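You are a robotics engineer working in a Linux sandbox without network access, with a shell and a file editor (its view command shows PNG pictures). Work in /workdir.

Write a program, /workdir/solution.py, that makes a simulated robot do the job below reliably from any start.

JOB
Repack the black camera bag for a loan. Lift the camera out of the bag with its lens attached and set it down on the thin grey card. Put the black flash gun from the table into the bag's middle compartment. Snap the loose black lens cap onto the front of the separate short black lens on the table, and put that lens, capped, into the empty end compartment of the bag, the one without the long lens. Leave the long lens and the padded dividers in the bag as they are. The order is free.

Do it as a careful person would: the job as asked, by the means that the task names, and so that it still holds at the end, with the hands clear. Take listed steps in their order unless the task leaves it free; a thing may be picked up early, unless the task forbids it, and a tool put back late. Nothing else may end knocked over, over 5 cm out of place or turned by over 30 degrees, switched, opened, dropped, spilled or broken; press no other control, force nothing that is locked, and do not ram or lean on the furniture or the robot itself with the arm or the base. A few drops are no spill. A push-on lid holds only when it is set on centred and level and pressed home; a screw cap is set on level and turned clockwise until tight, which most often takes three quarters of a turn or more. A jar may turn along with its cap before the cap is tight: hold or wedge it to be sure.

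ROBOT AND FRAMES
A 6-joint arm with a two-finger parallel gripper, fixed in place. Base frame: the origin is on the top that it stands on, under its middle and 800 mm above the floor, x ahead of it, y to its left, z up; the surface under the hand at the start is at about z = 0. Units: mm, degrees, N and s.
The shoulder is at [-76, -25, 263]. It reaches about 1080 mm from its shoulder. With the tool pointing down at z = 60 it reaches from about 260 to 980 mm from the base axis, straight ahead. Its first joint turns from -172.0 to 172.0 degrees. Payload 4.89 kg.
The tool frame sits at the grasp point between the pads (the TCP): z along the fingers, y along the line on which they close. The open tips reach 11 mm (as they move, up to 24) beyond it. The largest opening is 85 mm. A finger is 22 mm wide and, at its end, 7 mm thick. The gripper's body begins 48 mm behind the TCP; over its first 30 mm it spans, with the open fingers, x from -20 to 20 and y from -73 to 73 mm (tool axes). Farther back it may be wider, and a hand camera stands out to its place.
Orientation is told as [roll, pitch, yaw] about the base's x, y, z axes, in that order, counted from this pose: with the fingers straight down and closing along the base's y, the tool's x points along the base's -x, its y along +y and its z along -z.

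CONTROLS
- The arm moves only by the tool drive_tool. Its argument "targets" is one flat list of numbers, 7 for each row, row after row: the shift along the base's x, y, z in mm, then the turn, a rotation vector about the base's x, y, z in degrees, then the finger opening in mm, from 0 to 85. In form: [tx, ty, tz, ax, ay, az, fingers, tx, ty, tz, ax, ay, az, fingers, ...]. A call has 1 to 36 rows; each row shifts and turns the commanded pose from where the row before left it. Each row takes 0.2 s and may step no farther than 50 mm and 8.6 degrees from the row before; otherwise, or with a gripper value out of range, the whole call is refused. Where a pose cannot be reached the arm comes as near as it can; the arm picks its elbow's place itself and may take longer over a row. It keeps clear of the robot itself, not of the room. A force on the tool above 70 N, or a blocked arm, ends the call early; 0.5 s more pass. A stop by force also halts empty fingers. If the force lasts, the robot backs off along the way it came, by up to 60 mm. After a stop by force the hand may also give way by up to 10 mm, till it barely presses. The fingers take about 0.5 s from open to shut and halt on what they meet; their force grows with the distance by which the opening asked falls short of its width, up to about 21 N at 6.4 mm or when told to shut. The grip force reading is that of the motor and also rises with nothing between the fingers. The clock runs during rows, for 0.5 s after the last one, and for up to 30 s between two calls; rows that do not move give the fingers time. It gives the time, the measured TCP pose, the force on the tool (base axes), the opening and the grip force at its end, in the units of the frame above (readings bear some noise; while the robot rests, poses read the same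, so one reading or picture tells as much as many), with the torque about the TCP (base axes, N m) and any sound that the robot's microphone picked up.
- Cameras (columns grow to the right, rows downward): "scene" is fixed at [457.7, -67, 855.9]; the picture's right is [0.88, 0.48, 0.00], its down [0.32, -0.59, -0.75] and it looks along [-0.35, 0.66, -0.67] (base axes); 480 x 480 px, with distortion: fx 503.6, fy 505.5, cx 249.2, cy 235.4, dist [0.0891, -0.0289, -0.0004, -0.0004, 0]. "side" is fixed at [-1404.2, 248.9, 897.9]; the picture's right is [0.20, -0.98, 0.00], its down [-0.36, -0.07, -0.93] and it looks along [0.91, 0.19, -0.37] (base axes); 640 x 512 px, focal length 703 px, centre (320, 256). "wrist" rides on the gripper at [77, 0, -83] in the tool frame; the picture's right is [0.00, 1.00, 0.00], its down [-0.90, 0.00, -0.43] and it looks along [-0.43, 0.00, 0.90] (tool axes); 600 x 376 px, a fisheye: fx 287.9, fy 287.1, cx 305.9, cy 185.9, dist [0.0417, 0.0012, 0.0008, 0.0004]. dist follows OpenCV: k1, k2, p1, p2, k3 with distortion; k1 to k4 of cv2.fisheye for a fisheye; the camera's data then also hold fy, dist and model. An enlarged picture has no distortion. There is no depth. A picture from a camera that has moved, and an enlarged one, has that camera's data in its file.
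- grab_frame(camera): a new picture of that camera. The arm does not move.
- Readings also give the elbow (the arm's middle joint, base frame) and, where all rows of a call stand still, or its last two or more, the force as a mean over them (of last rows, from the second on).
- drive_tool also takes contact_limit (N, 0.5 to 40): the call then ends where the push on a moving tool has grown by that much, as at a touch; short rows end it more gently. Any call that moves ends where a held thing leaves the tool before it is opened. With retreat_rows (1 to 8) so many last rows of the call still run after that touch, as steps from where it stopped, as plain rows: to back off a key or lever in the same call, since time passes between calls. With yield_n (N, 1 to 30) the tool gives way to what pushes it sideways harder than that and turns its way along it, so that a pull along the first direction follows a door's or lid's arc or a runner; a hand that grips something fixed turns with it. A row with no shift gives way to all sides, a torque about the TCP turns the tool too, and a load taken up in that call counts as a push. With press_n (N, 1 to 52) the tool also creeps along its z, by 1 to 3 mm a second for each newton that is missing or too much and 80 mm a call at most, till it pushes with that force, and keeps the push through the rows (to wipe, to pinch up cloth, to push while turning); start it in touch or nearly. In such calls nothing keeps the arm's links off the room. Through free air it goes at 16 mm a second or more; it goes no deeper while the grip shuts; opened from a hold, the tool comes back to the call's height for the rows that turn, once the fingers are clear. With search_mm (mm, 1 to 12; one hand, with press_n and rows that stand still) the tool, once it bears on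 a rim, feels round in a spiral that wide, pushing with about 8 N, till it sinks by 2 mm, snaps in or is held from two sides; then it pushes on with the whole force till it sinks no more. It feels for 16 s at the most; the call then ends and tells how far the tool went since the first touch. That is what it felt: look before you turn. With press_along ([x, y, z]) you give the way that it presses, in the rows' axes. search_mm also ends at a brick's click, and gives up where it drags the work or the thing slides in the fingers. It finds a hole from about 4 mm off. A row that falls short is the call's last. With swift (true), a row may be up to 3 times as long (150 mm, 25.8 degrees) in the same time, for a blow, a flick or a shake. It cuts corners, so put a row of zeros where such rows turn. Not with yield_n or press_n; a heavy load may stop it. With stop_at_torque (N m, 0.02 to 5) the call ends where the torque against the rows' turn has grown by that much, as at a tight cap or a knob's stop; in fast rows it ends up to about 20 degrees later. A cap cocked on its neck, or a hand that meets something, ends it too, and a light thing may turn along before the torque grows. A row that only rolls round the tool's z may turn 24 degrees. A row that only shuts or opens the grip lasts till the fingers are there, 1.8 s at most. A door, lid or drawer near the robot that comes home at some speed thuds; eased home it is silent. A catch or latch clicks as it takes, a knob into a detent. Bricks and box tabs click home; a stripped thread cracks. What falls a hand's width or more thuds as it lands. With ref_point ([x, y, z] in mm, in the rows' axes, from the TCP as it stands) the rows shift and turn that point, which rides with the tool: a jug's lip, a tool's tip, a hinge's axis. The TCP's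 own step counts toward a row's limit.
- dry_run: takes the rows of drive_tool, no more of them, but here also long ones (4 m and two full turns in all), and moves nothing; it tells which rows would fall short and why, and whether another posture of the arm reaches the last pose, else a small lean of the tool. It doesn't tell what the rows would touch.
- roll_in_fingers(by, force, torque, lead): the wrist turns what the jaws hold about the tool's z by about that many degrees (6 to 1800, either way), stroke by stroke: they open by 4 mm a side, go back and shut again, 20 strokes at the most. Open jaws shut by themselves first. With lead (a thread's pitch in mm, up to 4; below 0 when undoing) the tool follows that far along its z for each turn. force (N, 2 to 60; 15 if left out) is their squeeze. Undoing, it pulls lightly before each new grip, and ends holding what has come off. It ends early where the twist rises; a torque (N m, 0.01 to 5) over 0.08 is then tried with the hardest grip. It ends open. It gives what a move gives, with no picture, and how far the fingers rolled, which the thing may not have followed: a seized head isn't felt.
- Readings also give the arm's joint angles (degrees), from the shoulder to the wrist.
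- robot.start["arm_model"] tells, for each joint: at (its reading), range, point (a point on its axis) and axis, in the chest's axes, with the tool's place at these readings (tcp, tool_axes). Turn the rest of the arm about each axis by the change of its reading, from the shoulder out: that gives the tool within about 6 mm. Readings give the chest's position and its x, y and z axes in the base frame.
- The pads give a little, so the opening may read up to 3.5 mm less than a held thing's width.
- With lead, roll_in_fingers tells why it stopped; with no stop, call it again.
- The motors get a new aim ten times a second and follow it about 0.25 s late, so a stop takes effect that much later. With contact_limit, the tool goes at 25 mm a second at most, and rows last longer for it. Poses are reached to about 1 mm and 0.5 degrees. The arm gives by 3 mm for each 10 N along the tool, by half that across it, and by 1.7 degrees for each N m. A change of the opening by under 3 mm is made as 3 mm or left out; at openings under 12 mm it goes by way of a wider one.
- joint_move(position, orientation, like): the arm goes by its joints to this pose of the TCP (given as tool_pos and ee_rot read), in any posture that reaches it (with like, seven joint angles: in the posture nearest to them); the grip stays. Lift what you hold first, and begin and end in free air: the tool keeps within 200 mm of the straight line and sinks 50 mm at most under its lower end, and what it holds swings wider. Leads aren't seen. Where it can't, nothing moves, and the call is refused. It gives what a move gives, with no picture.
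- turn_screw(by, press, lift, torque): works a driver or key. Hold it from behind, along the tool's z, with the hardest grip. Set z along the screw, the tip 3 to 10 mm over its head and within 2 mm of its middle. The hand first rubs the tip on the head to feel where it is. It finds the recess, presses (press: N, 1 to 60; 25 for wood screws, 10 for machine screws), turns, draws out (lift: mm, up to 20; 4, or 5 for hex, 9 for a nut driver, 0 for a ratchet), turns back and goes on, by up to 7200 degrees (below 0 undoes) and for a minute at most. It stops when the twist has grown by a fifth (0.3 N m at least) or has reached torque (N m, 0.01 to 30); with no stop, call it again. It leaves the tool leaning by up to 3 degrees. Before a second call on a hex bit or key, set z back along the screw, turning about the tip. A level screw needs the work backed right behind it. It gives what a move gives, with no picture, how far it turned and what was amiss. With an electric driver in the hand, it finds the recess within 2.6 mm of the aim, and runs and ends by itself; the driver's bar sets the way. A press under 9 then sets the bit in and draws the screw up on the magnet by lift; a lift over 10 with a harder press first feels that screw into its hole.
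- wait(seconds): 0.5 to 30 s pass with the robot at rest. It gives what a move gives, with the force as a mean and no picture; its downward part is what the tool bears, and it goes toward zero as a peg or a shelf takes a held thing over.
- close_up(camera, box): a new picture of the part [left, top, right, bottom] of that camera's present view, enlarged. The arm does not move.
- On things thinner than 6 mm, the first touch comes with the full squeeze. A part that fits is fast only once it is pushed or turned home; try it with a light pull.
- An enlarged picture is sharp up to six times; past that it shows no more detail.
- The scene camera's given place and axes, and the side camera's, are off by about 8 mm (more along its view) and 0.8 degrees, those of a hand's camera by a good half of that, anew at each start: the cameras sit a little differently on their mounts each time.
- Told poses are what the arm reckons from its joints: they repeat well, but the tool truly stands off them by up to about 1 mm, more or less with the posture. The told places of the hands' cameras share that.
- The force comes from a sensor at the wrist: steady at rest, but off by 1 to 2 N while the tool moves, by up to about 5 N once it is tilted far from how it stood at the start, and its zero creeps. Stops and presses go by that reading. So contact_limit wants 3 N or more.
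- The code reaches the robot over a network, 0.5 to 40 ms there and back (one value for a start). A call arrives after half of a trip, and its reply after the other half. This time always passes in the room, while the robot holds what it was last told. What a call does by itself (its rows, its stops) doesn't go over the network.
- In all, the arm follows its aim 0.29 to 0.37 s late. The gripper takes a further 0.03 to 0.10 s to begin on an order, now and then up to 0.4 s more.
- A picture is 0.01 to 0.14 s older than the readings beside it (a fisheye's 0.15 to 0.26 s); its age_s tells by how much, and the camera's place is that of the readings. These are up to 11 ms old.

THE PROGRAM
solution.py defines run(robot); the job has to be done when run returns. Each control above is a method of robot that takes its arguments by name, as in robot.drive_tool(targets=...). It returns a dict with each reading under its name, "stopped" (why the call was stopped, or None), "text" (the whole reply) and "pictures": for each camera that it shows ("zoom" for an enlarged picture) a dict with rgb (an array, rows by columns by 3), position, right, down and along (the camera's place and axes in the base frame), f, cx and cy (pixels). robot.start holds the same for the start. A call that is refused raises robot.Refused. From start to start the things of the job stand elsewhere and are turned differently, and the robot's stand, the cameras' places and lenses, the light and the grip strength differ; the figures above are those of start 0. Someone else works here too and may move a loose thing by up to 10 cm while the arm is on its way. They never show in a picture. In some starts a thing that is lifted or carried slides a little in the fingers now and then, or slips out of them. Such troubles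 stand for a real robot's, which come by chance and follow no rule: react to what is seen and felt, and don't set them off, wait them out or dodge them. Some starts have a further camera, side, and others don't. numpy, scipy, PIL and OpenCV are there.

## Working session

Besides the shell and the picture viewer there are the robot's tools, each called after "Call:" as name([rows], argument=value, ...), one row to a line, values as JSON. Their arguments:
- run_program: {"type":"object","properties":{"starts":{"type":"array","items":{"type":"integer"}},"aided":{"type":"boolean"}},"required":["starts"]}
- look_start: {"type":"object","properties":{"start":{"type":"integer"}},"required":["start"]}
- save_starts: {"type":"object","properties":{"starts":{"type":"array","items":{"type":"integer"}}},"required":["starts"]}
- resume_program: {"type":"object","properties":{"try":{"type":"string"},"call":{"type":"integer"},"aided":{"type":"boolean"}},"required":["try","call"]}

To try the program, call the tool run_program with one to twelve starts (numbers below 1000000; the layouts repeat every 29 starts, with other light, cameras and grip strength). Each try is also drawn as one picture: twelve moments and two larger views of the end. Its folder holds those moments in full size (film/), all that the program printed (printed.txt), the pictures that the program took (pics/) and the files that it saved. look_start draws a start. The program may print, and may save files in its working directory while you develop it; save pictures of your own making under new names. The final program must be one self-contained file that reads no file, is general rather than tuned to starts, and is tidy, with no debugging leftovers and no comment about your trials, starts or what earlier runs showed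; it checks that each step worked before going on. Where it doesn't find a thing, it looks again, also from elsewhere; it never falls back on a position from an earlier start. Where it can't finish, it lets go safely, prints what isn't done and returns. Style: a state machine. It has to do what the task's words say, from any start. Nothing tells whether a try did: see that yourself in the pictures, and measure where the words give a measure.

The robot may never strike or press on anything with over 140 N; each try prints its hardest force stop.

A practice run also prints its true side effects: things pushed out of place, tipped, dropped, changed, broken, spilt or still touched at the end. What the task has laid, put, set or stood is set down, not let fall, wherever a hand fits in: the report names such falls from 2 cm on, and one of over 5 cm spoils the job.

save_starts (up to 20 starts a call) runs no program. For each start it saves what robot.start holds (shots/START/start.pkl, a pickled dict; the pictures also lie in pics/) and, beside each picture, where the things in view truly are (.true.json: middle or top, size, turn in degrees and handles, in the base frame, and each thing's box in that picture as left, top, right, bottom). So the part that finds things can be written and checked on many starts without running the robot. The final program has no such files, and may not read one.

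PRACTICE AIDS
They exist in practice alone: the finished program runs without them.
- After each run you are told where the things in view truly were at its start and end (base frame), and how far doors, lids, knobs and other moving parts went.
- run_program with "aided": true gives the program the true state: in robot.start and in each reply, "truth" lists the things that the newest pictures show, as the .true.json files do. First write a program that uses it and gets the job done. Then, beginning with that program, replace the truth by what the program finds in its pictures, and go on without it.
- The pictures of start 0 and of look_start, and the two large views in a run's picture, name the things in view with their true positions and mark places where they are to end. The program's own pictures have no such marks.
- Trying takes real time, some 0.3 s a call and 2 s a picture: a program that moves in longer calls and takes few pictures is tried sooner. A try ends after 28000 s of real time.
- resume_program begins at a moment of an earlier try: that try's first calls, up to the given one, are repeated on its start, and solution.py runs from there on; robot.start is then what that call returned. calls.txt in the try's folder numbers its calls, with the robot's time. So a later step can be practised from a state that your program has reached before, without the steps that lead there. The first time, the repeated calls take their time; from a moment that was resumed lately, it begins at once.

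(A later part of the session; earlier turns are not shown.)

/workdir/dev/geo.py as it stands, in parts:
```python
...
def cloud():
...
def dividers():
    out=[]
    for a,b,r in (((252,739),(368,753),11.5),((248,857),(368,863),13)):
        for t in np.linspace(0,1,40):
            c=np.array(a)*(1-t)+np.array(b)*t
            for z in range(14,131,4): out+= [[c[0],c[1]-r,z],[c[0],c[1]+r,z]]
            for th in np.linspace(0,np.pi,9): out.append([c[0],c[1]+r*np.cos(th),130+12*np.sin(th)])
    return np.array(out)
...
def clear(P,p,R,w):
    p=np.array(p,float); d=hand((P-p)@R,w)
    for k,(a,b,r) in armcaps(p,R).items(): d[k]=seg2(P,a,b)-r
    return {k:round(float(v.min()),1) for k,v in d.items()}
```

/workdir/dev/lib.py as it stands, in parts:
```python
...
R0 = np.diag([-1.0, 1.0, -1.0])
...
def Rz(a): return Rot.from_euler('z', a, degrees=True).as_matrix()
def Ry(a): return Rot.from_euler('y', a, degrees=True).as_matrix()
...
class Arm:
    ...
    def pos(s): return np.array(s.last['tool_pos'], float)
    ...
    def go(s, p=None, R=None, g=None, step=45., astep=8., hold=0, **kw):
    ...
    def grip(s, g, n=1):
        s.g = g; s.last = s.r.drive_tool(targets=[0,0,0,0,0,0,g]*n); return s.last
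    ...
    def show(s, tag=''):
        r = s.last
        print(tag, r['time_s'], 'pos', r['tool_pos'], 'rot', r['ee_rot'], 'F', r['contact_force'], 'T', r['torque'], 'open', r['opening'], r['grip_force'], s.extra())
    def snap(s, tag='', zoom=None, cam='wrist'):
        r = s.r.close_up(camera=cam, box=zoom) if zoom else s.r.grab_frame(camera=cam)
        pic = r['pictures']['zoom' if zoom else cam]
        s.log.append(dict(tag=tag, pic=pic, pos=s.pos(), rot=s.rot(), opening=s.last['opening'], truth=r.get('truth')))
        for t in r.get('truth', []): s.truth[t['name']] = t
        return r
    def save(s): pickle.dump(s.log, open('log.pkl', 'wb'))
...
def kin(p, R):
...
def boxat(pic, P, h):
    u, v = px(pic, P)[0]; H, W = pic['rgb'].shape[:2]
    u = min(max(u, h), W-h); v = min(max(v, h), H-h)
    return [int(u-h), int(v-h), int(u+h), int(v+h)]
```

View /workdir/pics/m.png

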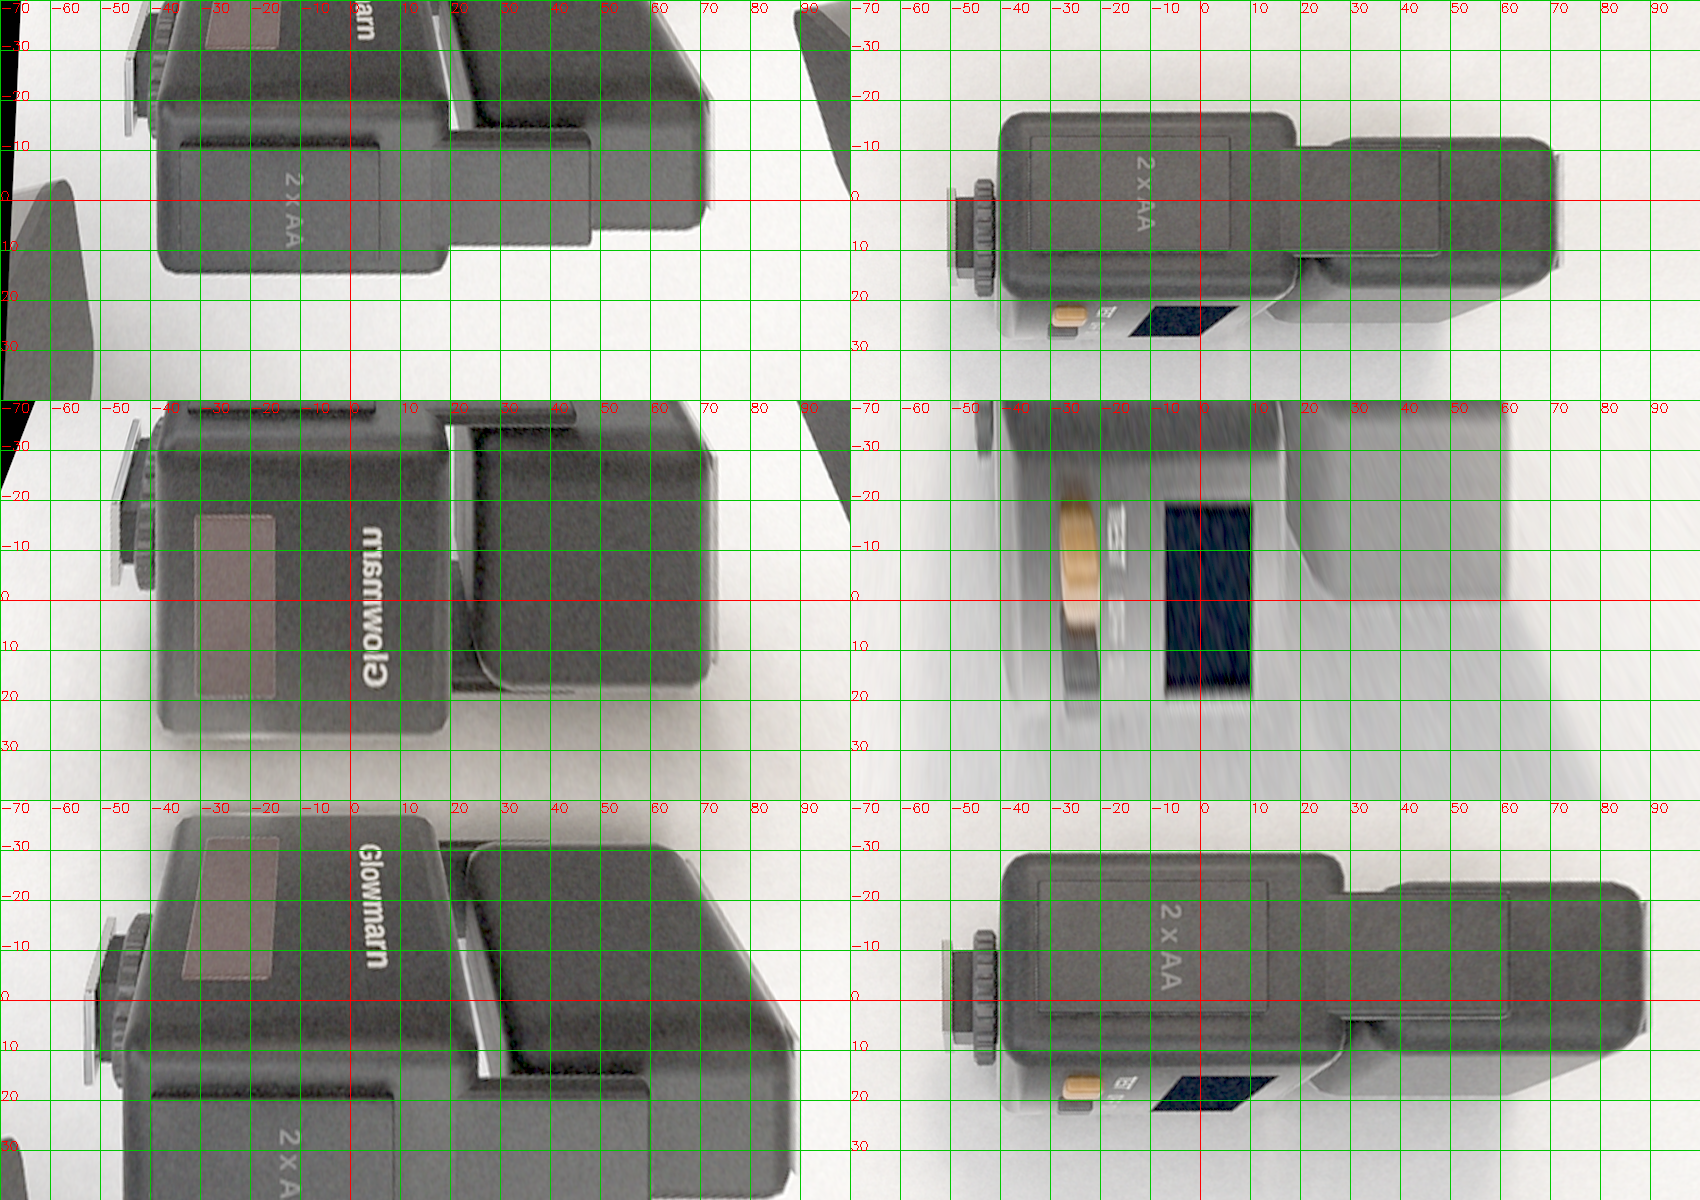

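```bash
cd /workdir/dev; cat > t8.py <<'EOF'
from geo import *
P=np.vstack([cloud(),dividers()])
def worst(d,n=3): return sorted(d.items(),key=lambda kv:kv[1])[:n]
lam=25
for wall,xw,sg in (('back',394,1),('front',221,-1)):
  for camside in ('head','foot'):
    for beta in (0,8,15,22):
        al=math.radians(lam+beta); ell,t=75,42
        u=ell*math.cos(al)-t*math.sin(al); v=ell*math.sin(al)+t*math.cos(al)
        uw=max(112*math.cos(al)+4*math.sin(al),123*math.cos(al)-17*math.sin(al))
        tip=np.array([xw-sg*(uw-u+2),0,12+v]); tip[1]=797+(tip[0]-250)*.07
        yaw=0 if (sg==1)==(camside=='head') else 180
        R=Ry(-sg*beta)@Rz(yaw+4)@R0
        for up in range(0,30):
            p=tip+[0,0,up]-23*R[:,2]; d=clear(P,p,R,40)
            if d['coupler']>-1: break
        d.pop('coupler')
        print(wall,camside,beta,tip.round(),'hover',up,worst(d),np.round(kin(p,R)),round(kin(p+[0,50,170],R)[0]))
EOF
python3 t8.py; sed -n 22,36p ../runs/006_start0/calls.txt | tr '\n' ';'
```

```text
back head 0 [338. 803.  82.] hover 12 [('finger', 8.5), ('spring', 9.0), ('box', 19.5)] [72. 62. 58.] -14
back head 8 [336. 803.  88.] hover 5 [('finger', 8.6), ('spring', 10.3), ('cam', 21.0)] [85. 64. 60.] 0
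back head 15 [334. 803.  92.] hover 3 [('cam', 5.2), ('finger', 8.8), ('spring', 11.5)] [94. 66. 62.] 10
back head 22 [333. 803.  95.] hover 4 [('cam', -6.9), ('finger', 9.0), ('spring', 11.8)] [102.  68.  63.] 20
back foot 0 [338. 803.  82.] hover 12 [('cam', -8.0), ('finger', 8.5), ('spring', 9.0)] [  72.   62. -122.] -14
back foot 8 [336. 803.  88.] hover 5 [('finger', 8.6), ('spring', 10.3), ('cam', 12.2)] [  85.   64. -120.] 0
back foot 15 [334. 803.  92.] hover 3 [('finger', 8.8), ('spring', 11.5), ('cam', 23.1)] [  94.   66. -118.] 10
back foot 22 [333. 803.  95.] hover 4 [('finger', 9.0), ('spring', 11.8), ('palm', 22.7)] [ 102.   68. -117.] 20
front head 0 [277. 799.  82.] hover 10 [('finger', 11.6), ('spring', 11.6), ('box', 19.0)] [  94.   65. -119.] 7
front head 8 [279. 799.  88.] hover 6 [('spring', 10.7), ('finger', 10.8), ('cam', 20.8)] [  82.   63. -121.] -5
front head 15 [281. 799.  92.] hover 5 [('cam', 4.4), ('spring', 10.0), ('finger', 10.3)] [  70.   61. -124.] -17
front head 22 [282. 799.  95.] hover 7 [('cam', 1.9), ('spring', 9.5), ('finger', 9.8)] [  57.   59. -127.] -29
front foot 0 [277. 799.  82.] hover 10 [('cam', 1.6), ('finger', 11.6), ('spring', 11.6)] [94. 65. 61.] 7
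front foot 8 [279. 799.  88.] hover 6 [('spring', 10.7), ('finger', 10.8), ('cam', 19.3)] [82. 63. 59.] -5
front foot 15 [281. 799.  92.] hover 5 [('spring', 10.0), ('finger', 10.3), ('palm', 24.3)] [70. 61. 56.] -17
front foot 22 [282. 799.  95.] hover 7 [('spring', 9.5), ('finger', 9.8), ('palm', 23.9)] [57. 59. 53.] -29
22 28.6 s drive_tool;23 31.4 s drive_tool;24 31.5 s close_up;25 34.3 s drive_tool;26 36.1 s drive_tool;27 36.1 s close_up;28 37.4 s drive_tool;29 39.4 s drive_tool;30 39.4 s close_up;31 39.4 s close_up;32 40.9 s drive_tool;33 44.1 s drive_tool;34 45.1 s drive_tool;35 46.6 s drive_tool;36 46.6 s grab_frame;
```

```bash
cd /workdir && cat > dev/e8.py <<'EOF'
def run(robot):
    a = Arm(robot)
    scene = robot.grab_frame(camera='scene')['pictures']['scene']; side = robot.grab_frame(camera='side')['pictures']['side']
    lam, beta = 25, 10
    h = np.array([-.36,.933,0])
    R = Rz(-69) @ Ry(lam) @ R0
    tip = np.array([2,917,45]) - 2*h; p = tip - 23*R[:,2]
    a.go([52,740,280]); a.go(p - 70*R[:,2] + [0,0,110], R, g=62); a.go(p - 70*R[:,2], R); a.snap('pre'); a.go(p, R, step=20, hold=2); a.show('at')
    a.grip(0, 2); a.show('grip'); a.snap('grip', boxat(side, tip, 40), 'side')
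    a.go(p+[0,0,40], R, step=20, hold=3); a.show('up'); a.snap('up')
    a.go(p+[0,-40,240], R, hold=3); a.show('up')
    R = Ry(-beta) @ Rz(4) @ R0
    q = np.array([327,802.5,93]) - 23*R[:,2]
    a.go([100,800,330], R); a.go(q+[-10,-20,210], R, hold=2); a.go(q+[-5,0,100], R, hold=3); a.show('over'); a.snap('over')
    a.go(q+[0,0,15], R, step=20, hold=3); a.show('near')
    a.go(q+[0,0,-10], R, contact_limit=4, hold=2); a.show('touch'); a.snap('touch'); print(a.truth['flash gun'])
    a.go(a.pos()+[25,0,1], R, contact_limit=3, hold=2); a.show('wall'); a.snap('wall'); print(a.truth['flash gun'])
    a.grip(45, 3); a.show('open'); a.snap('open'); print(a.truth['flash gun'])
    a.go(a.pos()-40*R[:,2], R, step=10, hold=2); a.show('out'); a.snap('out'); print(a.truth['flash gun'])
    a.go(a.pos()+[0,0,100], R, step=30, hold=2); robot.wait(seconds=20); a.snap('end'); print(a.truth['flash gun'], a.truth.get('flash head'))
    a.save()
EOF
cat dev/lib.py dev/e8.py > solution.py
```

```text
(no output)
```

Call:
resume_program(try="runs/006_start0", call=29, aided=true)

```text
start 0: the program ran to its end; ended at 88 s after 28 calls; force stops 0; side effects: none; picture: runs/010_start0/film.png
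truly, at the start (base frame, mm): reflex camera middle [267.0, 805.0, 74.0], turned -139.0 degrees; grey card middle [52.0, 722.0, 1.0], turned 179.0 degrees; flash gun middle [2.0, 917.0, 30.0], turned -56.0 degrees; fixed telephoto lens middle [261.0, 385.0, 42.0], turned 111.0 degrees
truly, at the end (base frame, mm): reflex camera middle [48.0, 741.0, 64.0], turned -173.0 degrees; grey card middle [52.0, 722.0, 1.0], turned 179.0 degrees; flash gun middle [350.0, 799.0, 42.0], turned 110.0 degrees; fixed telephoto lens middle [261.0, 385.0, 42.0], turned 111.0 degrees; right bag compartment top [328.0, 667.0, 12.0], turned -90.0 degrees; tablet strap middle [422.0, 813.0, 196.0], its own corners [[389.0, 824.0, 128.0], [393.0, 779.0, 128.0], [450.0, 801.0, 259.0], [460.0, 842.0, 268.0]], 55% lying open; camera bag middle [335.0, 819.0, 138.0]; right padded divider middle [324.0, 758.0, 78.0], turned -90.0 degrees; flash battery door middle [363.0, 799.0, 73.0], turned to -0.0 degrees (shut 0.0, open 120.0); left padded divider middle [320.0, 871.0, 78.0], turned -90.0 degrees; zoom sleeve middle [274.0, 912.0, 104.0], slid to -0.2 (shut 0.0, open -30.0); zip pull middle [416.0, 641.0, 205.0], turned -70.0 degrees; long zoom lens middle [284.0, 917.0, 88.0], turned -84.0 degrees; right divider tab middle [238.0, 752.0, 76.0], turned to -0.1 degrees (shut -70.0, open 70.0); padded bag liner middle [320.0, 786.0, 101.0], turned -90.0 degrees; right divider front hook tape middle [226.0, 755.0, 76.0], turned to 0.1 degrees (shut -25.0, open 25.0)
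truly, parts that move: card door turns from 0 (shut) to 120 (open) degrees: -0 at the start, -0 to -0 on the way, -0 at the end; focus ring turns from 0 (shut) to 150 (open) degrees: 0 at the start, 0 to 0 on the way, 0 at the end; left divider tab turns from -70 (shut) to 70 (open) degrees: -1.3 at the start, -2.5 to -1.3 on the way, -2.3 at the end; zoom sleeve slides from 0 (shut) to -30 (open) mm: -0 at the start, -0.2 to -0 on the way, -0.2 at the end; flash battery door turns from 0 (shut) to 120 (open) degrees: -0 at the start, -0 to -0 on the way, -0 at the end; flash lock wheel turns from 0 (shut) to 120 (open) degrees: 0 at the start, 0 to 0 on the way, 0 at the end; flash head turns from 0 (shut) to 90 (open) degrees: 0 at the start, 0 to 0.1 on the way, 0.1 at the end; battery door turns from 0 (shut) to 110 (open) degrees: 0 at the start, 0 to 0 on the way, 0 at the end
1, 24.7, -68.9] F [-0.1, 0.3, 0.7] T [0.01, 0.03, 0.04] open 38.1 20.4 ['mean force: [0.11, -0.01, 1.08]']
up 48.4 pos [6.2, 906.2, 105.1] rot [-0.2, 25.1, -69.4] F [0.2, 0.2, -2.6] T [-0.11, 0.0, 0.05] open 38.1 20.2 ['mean force: [0.1, 0.21, -2.65]']
up 50.6 pos [6.3, 866.3, 305.9] rot [0.3, 25.2, -68.7] F [0.0, 0.5, -2.9] T [-0.11, 0.0, 0.03] open 38.1 20.3 ['mean force: [0.2, 0.07, -2.31]']
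over 57.2 pos [317.7, 802.7, 215.3] rot [-0.7, -10.1, 4.3] F [-0.2, -0.2, -2.8] T [0.03, -0.02, 0.01] open 38.1 21.1 ['mean force: [0.04, 0.11, -3.17]']
near 59.5 pos [323.4, 802.5, 131.2] rot [-0.7, -10.1, 4.3] F [-0.1, 0.1, -2.9] T [0.0, -0.02, 0.0] open 38.1 21.1 ['mean force: [-0.02, -0.35, -2.89]']
STOP stopped in row 1: the force on the tool  []
touch 61.1 pos [323.2, 802.1, 115.8] rot [-0.9, -10.0, 3.8] F [-0.3, 0.6, -2.2] T [-0.02, -0.02, -0.01] open 38.1 21.2 ["stopped in row 1: the force on the tool changed by as much as was asked; the commanded pose now lies on the row's line, as far along as the tool got"]
{'name': 'flash gun', 'centre': [335.0, 803.0, 80.0], 'size': [60.0, 38.0, 100.0], 'yaw': -177.0, 'tilt': 125, 'foot_top_z': [26.0, 133.0]}
STOP stopped in row 1: the force on the tool  []
wall 62.3 pos [328.6, 802.2, 116.9] rot [-0.9, -9.7, 4.1] F [1.1, -0.3, -1.2] T [-0.02, 0.08, 0.03] open 38.1 21.5 ["stopped in row 1: the force on the tool changed by as much as was asked; the commanded pose now lies on the row's line, as far along as the tool got"]
{'name': 'flash gun', 'centre': [340.0, 803.0, 81.0], 'size': [60.0, 38.0, 100.0], 'yaw': -177.0, 'tilt': 124, 'foot_top_z': [27.0, 134.0]}
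open 63.8 pos [328.2, 802.6, 117.0] rot [-1.1, -9.7, 4.1] F [0.3, 0.3, 2.0] T [-0.08, 0.02, -0.01] open 45.6 0.1 ['mean force: [0.37, 0.16, 1.37]']
{'name': 'flash gun', 'centre': [350.0, 799.0, 42.0], 'size': [60.0, 38.0, 100.0], 'yaw': 108.0, 'tilt': 90, 'foot_top_z': [12.0, 72.0]}
out 65.8 pos [321.2, 802.5, 155.1] rot [-0.4, -10.0, 4.0] F [0.0, -0.3, -0.8] T [0.04, -0.04, -0.02] open 45.6 0.1 ['mean force: [-0.02, -0.25, -0.77]']
{'name': 'flash gun', 'centre': [350.0, 799.0, 42.0], 'size': [60.0, 38.0, 100.0], 'yaw': 110.0, 'tilt': 90, 'foot_top_z': [12.0, 72.0]}
{'name': 'flash gun', 'centre': [350.0, 799.0, 42.0], 'size': [60.0, 38.0, 100.0], 'yaw': 110.0, 'tilt': 90, 'foot_top_z': [12.0, 72.0]} {'name': 'flash head', 'centre': [297.0, 800.0, 42.0], 'moves': 'turns', 'axis': [0.0, 0.0, 1.0], 'pivot': [308.0, 800.0, 42.0], 'now': 0.1, 'shut_open': [0.0, 90.0]}
```

```bash
cd /workdir; ls; ls dev runs shots | head -120; cat dev/lib.py
```

```text
dev
pics
runs
shots
solution.py
start0
dev:
cloud.npy
cloud2.npy
cloud3.npy
e1.py
e2.py
e3.py
e4.py
e5.py
e6.py
e7.py
e8.py
geo.py
lib.py
ml.py
mont.py
t1.py
t2.py
t3.py
t4.py
t5.py
t6.py
t7.py
t8.py
views.pkl

runs:
003_start0
004_start0
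005_start0
006_start0
007_start0
008_start0
009_start0
010_start0

shots:
0
1
10
11
12
13
14
15
16
17
18
19
2
20
21
22
23
24
25
26
27
28
3
4
5
6
7
8
9
import numpy as np, cv2, json, pickle, math
from scipy.spatial.transform import Rotation as Rot
R0 = np.diag([-1.0, 1.0, -1.0])
def rpy(e): return Rot.from_euler('xyz', e, degrees=True).as_matrix() @ R0
def Rz(a): return Rot.from_euler('z', a, degrees=True).as_matrix()
def Ry(a): return Rot.from_euler('y', a, degrees=True).as_matrix()
def Rx(a): return Rot.from_euler('x', a, degrees=True).as_matrix()
class Arm:
    def __init__(s, robot):
        s.r = robot; s.last = robot.start; s.g = min(85., robot.start['opening']); s.truth = {}; s.log = []
    def pos(s): return np.array(s.last['tool_pos'], float)
    def rot(s): return rpy(s.last['ee_rot'])
    def rows(s, p, R, g, step, astep):
        d = p - s.pos(); rv = Rot.from_matrix(R @ s.rot().T).as_rotvec(degrees=True)
        n = max(1, math.ceil(np.linalg.norm(d)/step), math.ceil(np.linalg.norm(rv)/astep))
        return [list(d/n)+list(rv/n)+[g]]*n
    def go(s, p=None, R=None, g=None, step=45., astep=8., hold=0, **kw):
        p = s.pos() if p is None else np.array(p, float); R = s.rot() if R is None else R; g = s.g if g is None else g
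        rows = s.rows(p, R, g, step, astep) + [[0]*6+[g]]*hold
        s.g = g
        while rows:
            r = s.last = s.r.drive_tool(targets=[float(v) for row in rows[:36] for v in row], **kw); rows = rows[36:]
            if r['stopped'] or 'out of reach' in r['text']:
                print('STOP', str(r['stopped'])[:40], [l for l in r['text'].split('\n') if 'reach' in l]); return r
        return r
    def grip(s, g, n=1):
        s.g = g; s.last = s.r.drive_tool(targets=[0,0,0,0,0,0,g]*n); return s.last
    def extra(s):
        known = ('time_s','tool_pos','ee_rot','contact_force','torque','opening','grip_force','joint angles','elbow','chest','joints allow')
        return [l for l in s.last['text'].split('\n') if not l.startswith(known)]
    def show(s, tag=''):
        r = s.last
        print(tag, r['time_s'], 'pos', r['tool_pos'], 'rot', r['ee_rot'], 'F', r['contact_force'], 'T', r['torque'], 'open', r['opening'], r['grip_force'], s.extra())
    def snap(s, tag='', zoom=None, cam='wrist'):
        r = s.r.close_up(camera=cam, box=zoom) if zoom else s.r.grab_frame(camera=cam)
        pic = r['pictures']['zoom' if zoom else cam]
        s.log.append(dict(tag=tag, pic=pic, pos=s.pos(), rot=s.rot(), opening=s.last['opening'], truth=r.get('truth')))
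        for t in r.get('truth', []): s.truth[t['name']] = t
        return r
    def save(s): pickle.dump(s.log, open('log.pkl', 'wb'))
    def view(s, c, yaw, tilt=25.5, roll=0):
        R = camR(yaw, tilt, roll)
        return s.go(np.array(c) - R @ CAM, R, hold=1)
def camR(yaw, tilt=25.5, roll=0):
    return Rz(yaw) @ Rx(roll) @ Ry(tilt) @ R0
CAM = np.array([77., 0, -83.])
def kin(p, R):
    "returns slack (mm) of the arm's reach, j1, j7"
    a = R[:, 2]; W = np.asarray(p) - 242*a; w = W[:2] - [60, 0]; r = np.linalg.norm(w)
    t = math.atan2(w[1], w[0]) - math.asin(min(1, 134/r))
    u = np.array([math.cos(t), math.sin(t), 0]); n = np.array([-u[1], u[0], 0])
    z5 = np.cross(n, a); z5 /= np.linalg.norm(z5)
    P = W + 100*z5 - [60, 0, 263]
    D = math.hypot(P @ u, P[2]); x = R[:, 0]
    return 817 - D, math.degrees(t), math.degrees(math.atan2(-np.cross(x, z5) @ a, x @ z5))
def px(pic, P):
    P = np.atleast_2d(P) - pic['position']
    x, y, z = P @ pic['right'], P @ pic['down'], P @ pic['along']
    if pic.get('model') == 'fisheye':
        r = np.hypot(x, y); t = np.arctan2(r, z); k = pic['dist']
        s = t*(1+k[0]*t**2+k[1]*t**4+k[2]*t**6+k[3]*t**8)/np.maximum(r, 1e-9); x, y = x*s, y*s
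    else:
        x, y = x/z, y/z
        if 'dist' in pic:
            k = pic['dist']; r2 = x*x+y*y; s = 1+k[0]*r2+k[1]*r2*r2; x, y = x*s, y*s
    return np.stack([pic['f']*x+pic['cx'], pic.get('fy', pic['f'])*y+pic['cy']], 1)
def boxat(pic, P, h):
    u, v = px(pic, P)[0]; H, W = pic['rgb'].shape[:2]
    u = min(max(u, h), W-h); v = min(max(v, h), H-h)
    return [int(u-h), int(v-h), int(u+h), int(v+h)]
```

```bash
cd /workdir; cat dev/geo.py; cat dev/e8.py; cat dev/mont.py dev/ml.py
```

```text
import sys; sys.path.insert(0,'/workdir/dev')
from lib import *
import os
from scipy.spatial import cKDTree
def cloud():
    if os.path.exists('/workdir/dev/cloud3.npy'): return np.load('/workdir/dev/cloud3.npy')
    C=np.load('/workdir/dev/cloud2.npy')
    vox=np.floor(C[:,:3]/3).astype(np.int64); key=(vox[:,0]*1000+vox[:,1])*1000+vox[:,2]+10
    u=np.unique(key*32+C[:,6].astype(np.int64))//32; k,n=np.unique(u,return_counts=True); k=k[n>=5]
    P=np.c_[k//1000000,(k//1000)%1000,k%1000-10]*3+1.5
    inner=(P[:,0]>228)&(P[:,0]<385)&(P[:,1]>728)&(P[:,1]<866)
    P=P[~(inner&(P[:,2]>143)&~((P[:,0]<245)&(P[:,1]<745)))]
    inner=(P[:,0]>228)&(P[:,0]<385)&(P[:,1]>720)&(P[:,1]<880)&(P[:,2]<150)
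    P=P[~inner&(P[:,2]>20)]
    np.save('/workdir/dev/cloud3.npy',P); return P
def dividers():
    out=[]
    for a,b,r in (((252,739),(368,753),11.5),((248,857),(368,863),13)):
        for t in np.linspace(0,1,40):
            c=np.array(a)*(1-t)+np.array(b)*t
            for z in range(14,131,4): out+= [[c[0],c[1]-r,z],[c[0],c[1]+r,z]]
            for th in np.linspace(0,np.pi,9): out.append([c[0],c[1]+r*np.cos(th),130+12*np.sin(th)])
    return np.array(out)
def seg2(Q,a,b):
    a=np.array(a);d=np.array(b)-a; t=((Q-a)@d/(d@d)).clip(0,1); return np.linalg.norm(Q-a-t[:,None]*d,axis=1)
def ext(d2,x,h):
    dx=abs(x)-h; return np.hypot(np.maximum(d2,0),np.maximum(dx,0))+np.minimum(np.maximum(d2,dx),0)
def box(Q,lo,hi):
    d=np.maximum(np.array(lo)-Q,Q-np.array(hi)); return np.linalg.norm(np.maximum(d,0),axis=1)+np.minimum(d.max(1),0)
def tipext(w): return 11+math.sqrt(57.5**2-(w/2-5.7)**2)-44
def hand(Q,w):
    "Q in tool frame -> dict of distances"
    e=tipext(w); Y=np.c_[abs(Q[:,1]),Q[:,2]]; piv=np.array([w/2+25.5,e-51]); o=np.array([30.6,-83.5]); d=np.linalg.norm(piv-o); a=(31.7**2-47.7**2+d*d)/(2*d); u=(piv-o)/d
    dr=o+a*u+math.sqrt(31.7**2-a*a)*np.array([u[1],-u[0]]); j=[w/2+7.5,e-44.5]
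    S=np.c_[Q[:,0],Y]
    Cq=(Q-[82,0,-97])@np.array([[.9,0,-.43],[0,1,0],[.43,0,.9]])
    return dict(finger=box(S,[-11,w/2,e-42],[11,w/2+13,e]),coupler=ext(np.minimum(seg2(Y,piv,dr),seg2(Y,piv,j))-5.5,Q[:,0],13),driver=ext(seg2(Y,o,dr)-7,Q[:,0],6),
        spring=ext(seg2(Y,j,[13.2,-77.5])-6,Q[:,0],19.5),palm=box(Q,[-18,-42,-102],[18,42,-52]),body=ext(np.hypot(Q[:,0],Q[:,1])-38,Q[:,2]+200,100),
        box=box(Q,[-54,-16,-121],[-30,16,-83]),cam=np.minimum(box(Cq,[-13]*3,[13]*3),seg2(Q,[36,0,-122],[72,0,-104])-6))
def armcaps(p,R):
    a=R[:,2]; W=p-242*a; w=W[:2]-[60,0]; t=math.atan2(w[1],w[0])-math.asin(134/np.linalg.norm(w))
    u=np.array([math.cos(t),math.sin(t),0]); n=np.array([-u[1],u[0],0]); z5=np.cross(n,a); z5/=np.linalg.norm(z5)
    P=W+100*z5; F=P-127*n; S=np.array([60,0,263])+7*n; d=F-S; D=min(np.linalg.norm(d),816.9); d/=np.linalg.norm(d)
    x=(425**2-392**2+D*D)/(2*D); E=S+x*d+math.sqrt(425**2-x*x)*np.cross(d,n)
    return dict(w3=(W+50*a,W-20*a,42),w2=(W,P+20*z5,42),w1=(P,F-22*n,44),fore=(F,E,42))
def clear(P,p,R,w):
    p=np.array(p,float); d=hand((P-p)@R,w)
    for k,(a,b,r) in armcaps(p,R).items(): d[k]=seg2(P,a,b)-r
    return {k:round(float(v.min()),1) for k,v in d.items()}
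def run(robot):
    a = Arm(robot)
    scene = robot.grab_frame(camera='scene')['pictures']['scene']; side = robot.grab_frame(camera='side')['pictures']['side']
    lam, beta = 25, 10
    h = np.array([-.36,.933,0])
    R = Rz(-69) @ Ry(lam) @ R0
    tip = np.array([2,917,45]) - 2*h; p = tip - 23*R[:,2]
    a.go([52,740,280]); a.go(p - 70*R[:,2] + [0,0,110], R, g=62); a.go(p - 70*R[:,2], R); a.snap('pre'); a.go(p, R, step=20, hold=2); a.show('at')
    a.grip(0, 2); a.show('grip'); a.snap('grip', boxat(side, tip, 40), 'side')
    a.go(p+[0,0,40], R, step=20, hold=3); a.show('up'); a.snap('up')
    a.go(p+[0,-40,240], R, hold=3); a.show('up')
    R = Ry(-beta) @ Rz(4) @ R0
    q = np.array([327,802.5,93]) - 23*R[:,2]
    a.go([100,800,330], R); a.go(q+[-10,-20,210], R, hold=2); a.go(q+[-5,0,100], R, hold=3); a.show('over'); a.snap('over')
    a.go(q+[0,0,15], R, step=20, hold=3); a.show('near')
    a.go(q+[0,0,-10], R, contact_limit=4, hold=2); a.show('touch'); a.snap('touch'); print(a.truth['flash gun'])
    a.go(a.pos()+[25,0,1], R, contact_limit=3, hold=2); a.show('wall'); a.snap('wall'); print(a.truth['flash gun'])
    a.grip(45, 3); a.show('open'); a.snap('open'); print(a.truth['flash gun'])
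    a.go(a.pos()-40*R[:,2], R, step=10, hold=2); a.show('out'); a.snap('out'); print(a.truth['flash gun'])
    a.go(a.pos()+[0,0,100], R, step=30, hold=2); robot.wait(seconds=20); a.snap('end'); print(a.truth['flash gun'], a.truth.get('flash head'))
    a.save()
import sys, cv2, numpy as np
def mont(ims, cols, out, gamma=1.0, size=None, labels=None):
    ims=[cv2.imread(i) if isinstance(i,str) else i for i in ims]
    if size: ims=[cv2.resize(i,(int(i.shape[1]*size),int(i.shape[0]*size)),interpolation=cv2.INTER_CUBIC if size>1 else cv2.INTER_AREA) for i in ims]
    h=max(i.shape[0] for i in ims); w=max(i.shape[1] for i in ims)
    rows=(len(ims)+cols-1)//cols
    W=np.zeros((rows*h,cols*w,3),np.uint8)
    for k,i in enumerate(ims):
        if i.ndim==2: i=cv2.cvtColor(i,cv2.COLOR_GRAY2BGR)
        i=(255*(i/255.)**gamma).astype(np.uint8)
        if labels: cv2.putText(i,str(labels[k]),(4,16),0,0.55,(0,255,255),1)
        W[k//cols*h:k//cols*h+i.shape[0],k%cols*w:k%cols*w+i.shape[1]]=i
    cv2.imwrite(out,W)
if __name__=='__main__':
    mont(sys.argv[5:],int(sys.argv[2]),sys.argv[1],float(sys.argv[3]),float(sys.argv[4]))
import sys,pickle; sys.path.insert(0,'/workdir/dev')
from mont import mont
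L=pickle.load(open(sys.argv[1]+'/log.pkl','rb'))
idx=[int(i) for i in sys.argv[4:]] or range(len(L))
mont([L[i]['pic']['rgb'][...,::-1].copy() for i in idx],int(sys.argv[2]),'/workdir/pics/m.png',0.55,float(sys.argv[3]),[f"{i} {L[i]['tag']}" for i in idx])
```

View /workdir/start0/pics/000_scene.png

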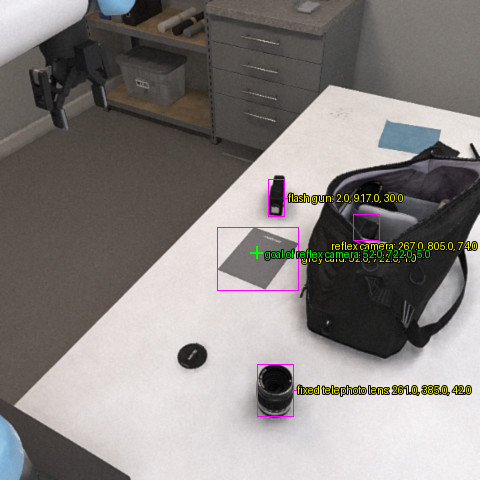

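View /workdir/start0/pics/000_wrist.png

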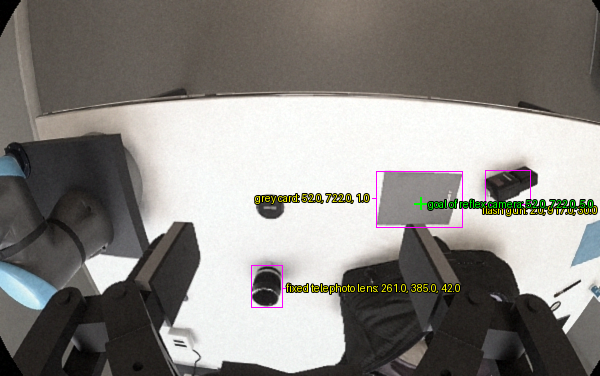

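```bash
cd /workdir; ls shots/0 shots/0/pics; cat shots/0/pics/*scene.true.json | python3 -c "
import json,sys
for t in json.load(sys.stdin): print(t)"; cat dev/e7.py; cat dev/e6.py; cat dev/e4.py
```

```text
shots/0:
pics
start.pkl

shots/0/pics:
000_scene.json
000_scene.png
000_scene.true.json
000_side.json
000_side.png
000_side.true.json
000_wrist.json
000_wrist.png
000_wrist.true.json
time_s
things
def run(robot):
    a = Arm(robot); a.g = 0
    side = robot.grab_frame(camera='side')['pictures']['side']
    R = Rz(0) @ R0
    def cap(): t = a.truth.get('fifty-five millimetre lens cap'); l = a.truth.get('fixed telephoto lens'); print(t['centre'], t['tilt'], t['foot_top_z'], l['centre'], l['foot_top_z'])
    for off in (4, 3, 2.2, 1.5, 0.8):
        a.go([261, 385+off, 111], R, hold=2)
        a.go([261, 385+off, 100], R, contact_limit=3, hold=2); a.show(f'touch {off}'); p = a.pos()
        a.grip(75, 2); a.go([261, 385, 135]); a.grip(0); a.go([261,385,120], hold=2); a.snap(); cap()
        a.go([261, 385, 100], R, contact_limit=3, hold=2)
        snapped = False
        for f in (20, 35, 50):
            a.last = robot.drive_tool(targets=[0,0,0,0,0,0,0]*5, press_n=f); print(f, a.pos(), a.extra(), a.last.get('heard')); snapped |= 'snap' in a.last['text']
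        a.go(a.pos()+[0,0,45], hold=2); a.grip(75); a.snap('after', boxat(side, [261,385,85], 20), 'side'); a.snap(); cap()
        if snapped: break
        a.go(p+[0,0,20], R); a.go(p, R, hold=2); a.grip(0, 2); a.go(p+[0,0,6], R, hold=2)
    a.save()
def run(robot):
    a = Arm(robot); a.g = 0
    side = robot.grab_frame(camera='side')['pictures']['side']
    R = Rz(0) @ R0
    def cap(): t = a.truth.get('fifty-five millimetre lens cap'); l = a.truth.get('fixed telephoto lens'); print(t['centre'], t['tilt'], t['foot_top_z'], l['centre'], l['foot_top_z'])
    a.go([261, 385, 95], R, contact_limit=3, hold=2); a.show('touch'); a.snap('touch', boxat(side, [261,385,85], 20), 'side'); a.snap(); cap()
    a.grip(75, 2); a.snap('open', boxat(side, [261,385,85], 20), 'side')
    a.go([261, 385, 135]); a.grip(0); a.go([261,385,120], hold=2); a.snap(); cap()
    a.go([261, 385, 100], R, contact_limit=3, hold=2); a.show('touch')
    for f in (10, 20, 30, 40, 50):
        a.last = robot.drive_tool(targets=[0,0,0,0,0,0,0]*5, press_n=f); a.show(f'press {f}')
    a.snap('pressed', boxat(side, [261,385,85], 20), 'side')
    a.go(a.pos()+[0,0,45], hold=2); a.grip(85); a.snap('after', boxat(side, [261,385,85], 20), 'side'); a.snap(); cap()
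    a.save()
def run(robot):
    a = Arm(robot)
    R = Rz(-90) @ R0
    a.go([150, 600, 400], Rz(-45) @ R0); a.go([270, 760, 330], R); a.go([271, 803, 270], R, g=78)
    a.go([271, 803, 175], R, hold=2); a.show('above'); a.snap('above')
    for z in (160, 150, 145, 140, 135, 130):
        r = a.go([271, 803, z], R, contact_limit=6, hold=2); a.show('down')
        if r['stopped']: break
    a.snap('down'); a.snap('down', boxat(robot.start['pictures']['scene'], [300,780,140], 70), 'scene')
    a.grip(0, 2); a.show('grip'); a.snap('grip')
    p = a.pos()
    for z in (10, 30, 60, 100, 140):
        r = a.go(p+[0,0,z], R, step=15, hold=3); a.show('up')
    a.snap('up')
    a.go([250, 770, p[2]+215], R, step=20, hold=2); a.show('top')
    a.go([52, 722, p[2]+215], Rz(-90) @ R0, step=25, hold=2); a.show('over card')
    side = robot.start['pictures']['side']
    a.snap('held', boxat(side, a.pos()-[0,0,40], 50), 'side')
    a.go([52, 740, p[2]+10], Rz(-90) @ R0, step=25, hold=2); a.show('near')
    a.go([52, 740, p[2]-25], contact_limit=4, hold=2); a.show('touch')
    a.snap('touch', boxat(side, a.pos()-[0,0,40], 50), 'side')
    a.grip(85, 2); a.show('open')
    a.go(a.pos()+[0,0,60], step=15, hold=3); a.show('open')
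    a.snap('left', boxat(side, [52,740,70], 50), 'side'); a.snap('left', boxat(robot.start['pictures']['scene'], [52,740,70], 60), 'scene')
    print(a.truth['reflex camera'])
    R = Rz(0) @ R0
    a.go([52, 740, 330]); a.go([305, 760, 320], R, g=38); a.go([305, 803, 260], R); a.go([305, 803, 170], R, hold=2); a.snap('mid')
    for z in (140, 125, 115, 110, 105, 100, 95, 90, 85):
        r = a.go([305, 803, z], R, contact_limit=8, hold=2); a.show('probe')
        if r['stopped'] or np.linalg.norm(r['contact_force']) > 12: break
    a.snap('mid')
    a.go([305, 803, 260], R); a.snap('end')
    a.save()
    for k in ('reflex camera','right padded divider','left padded divider','middle bag compartment','long zoom lens'): print(a.truth.get(k))
```

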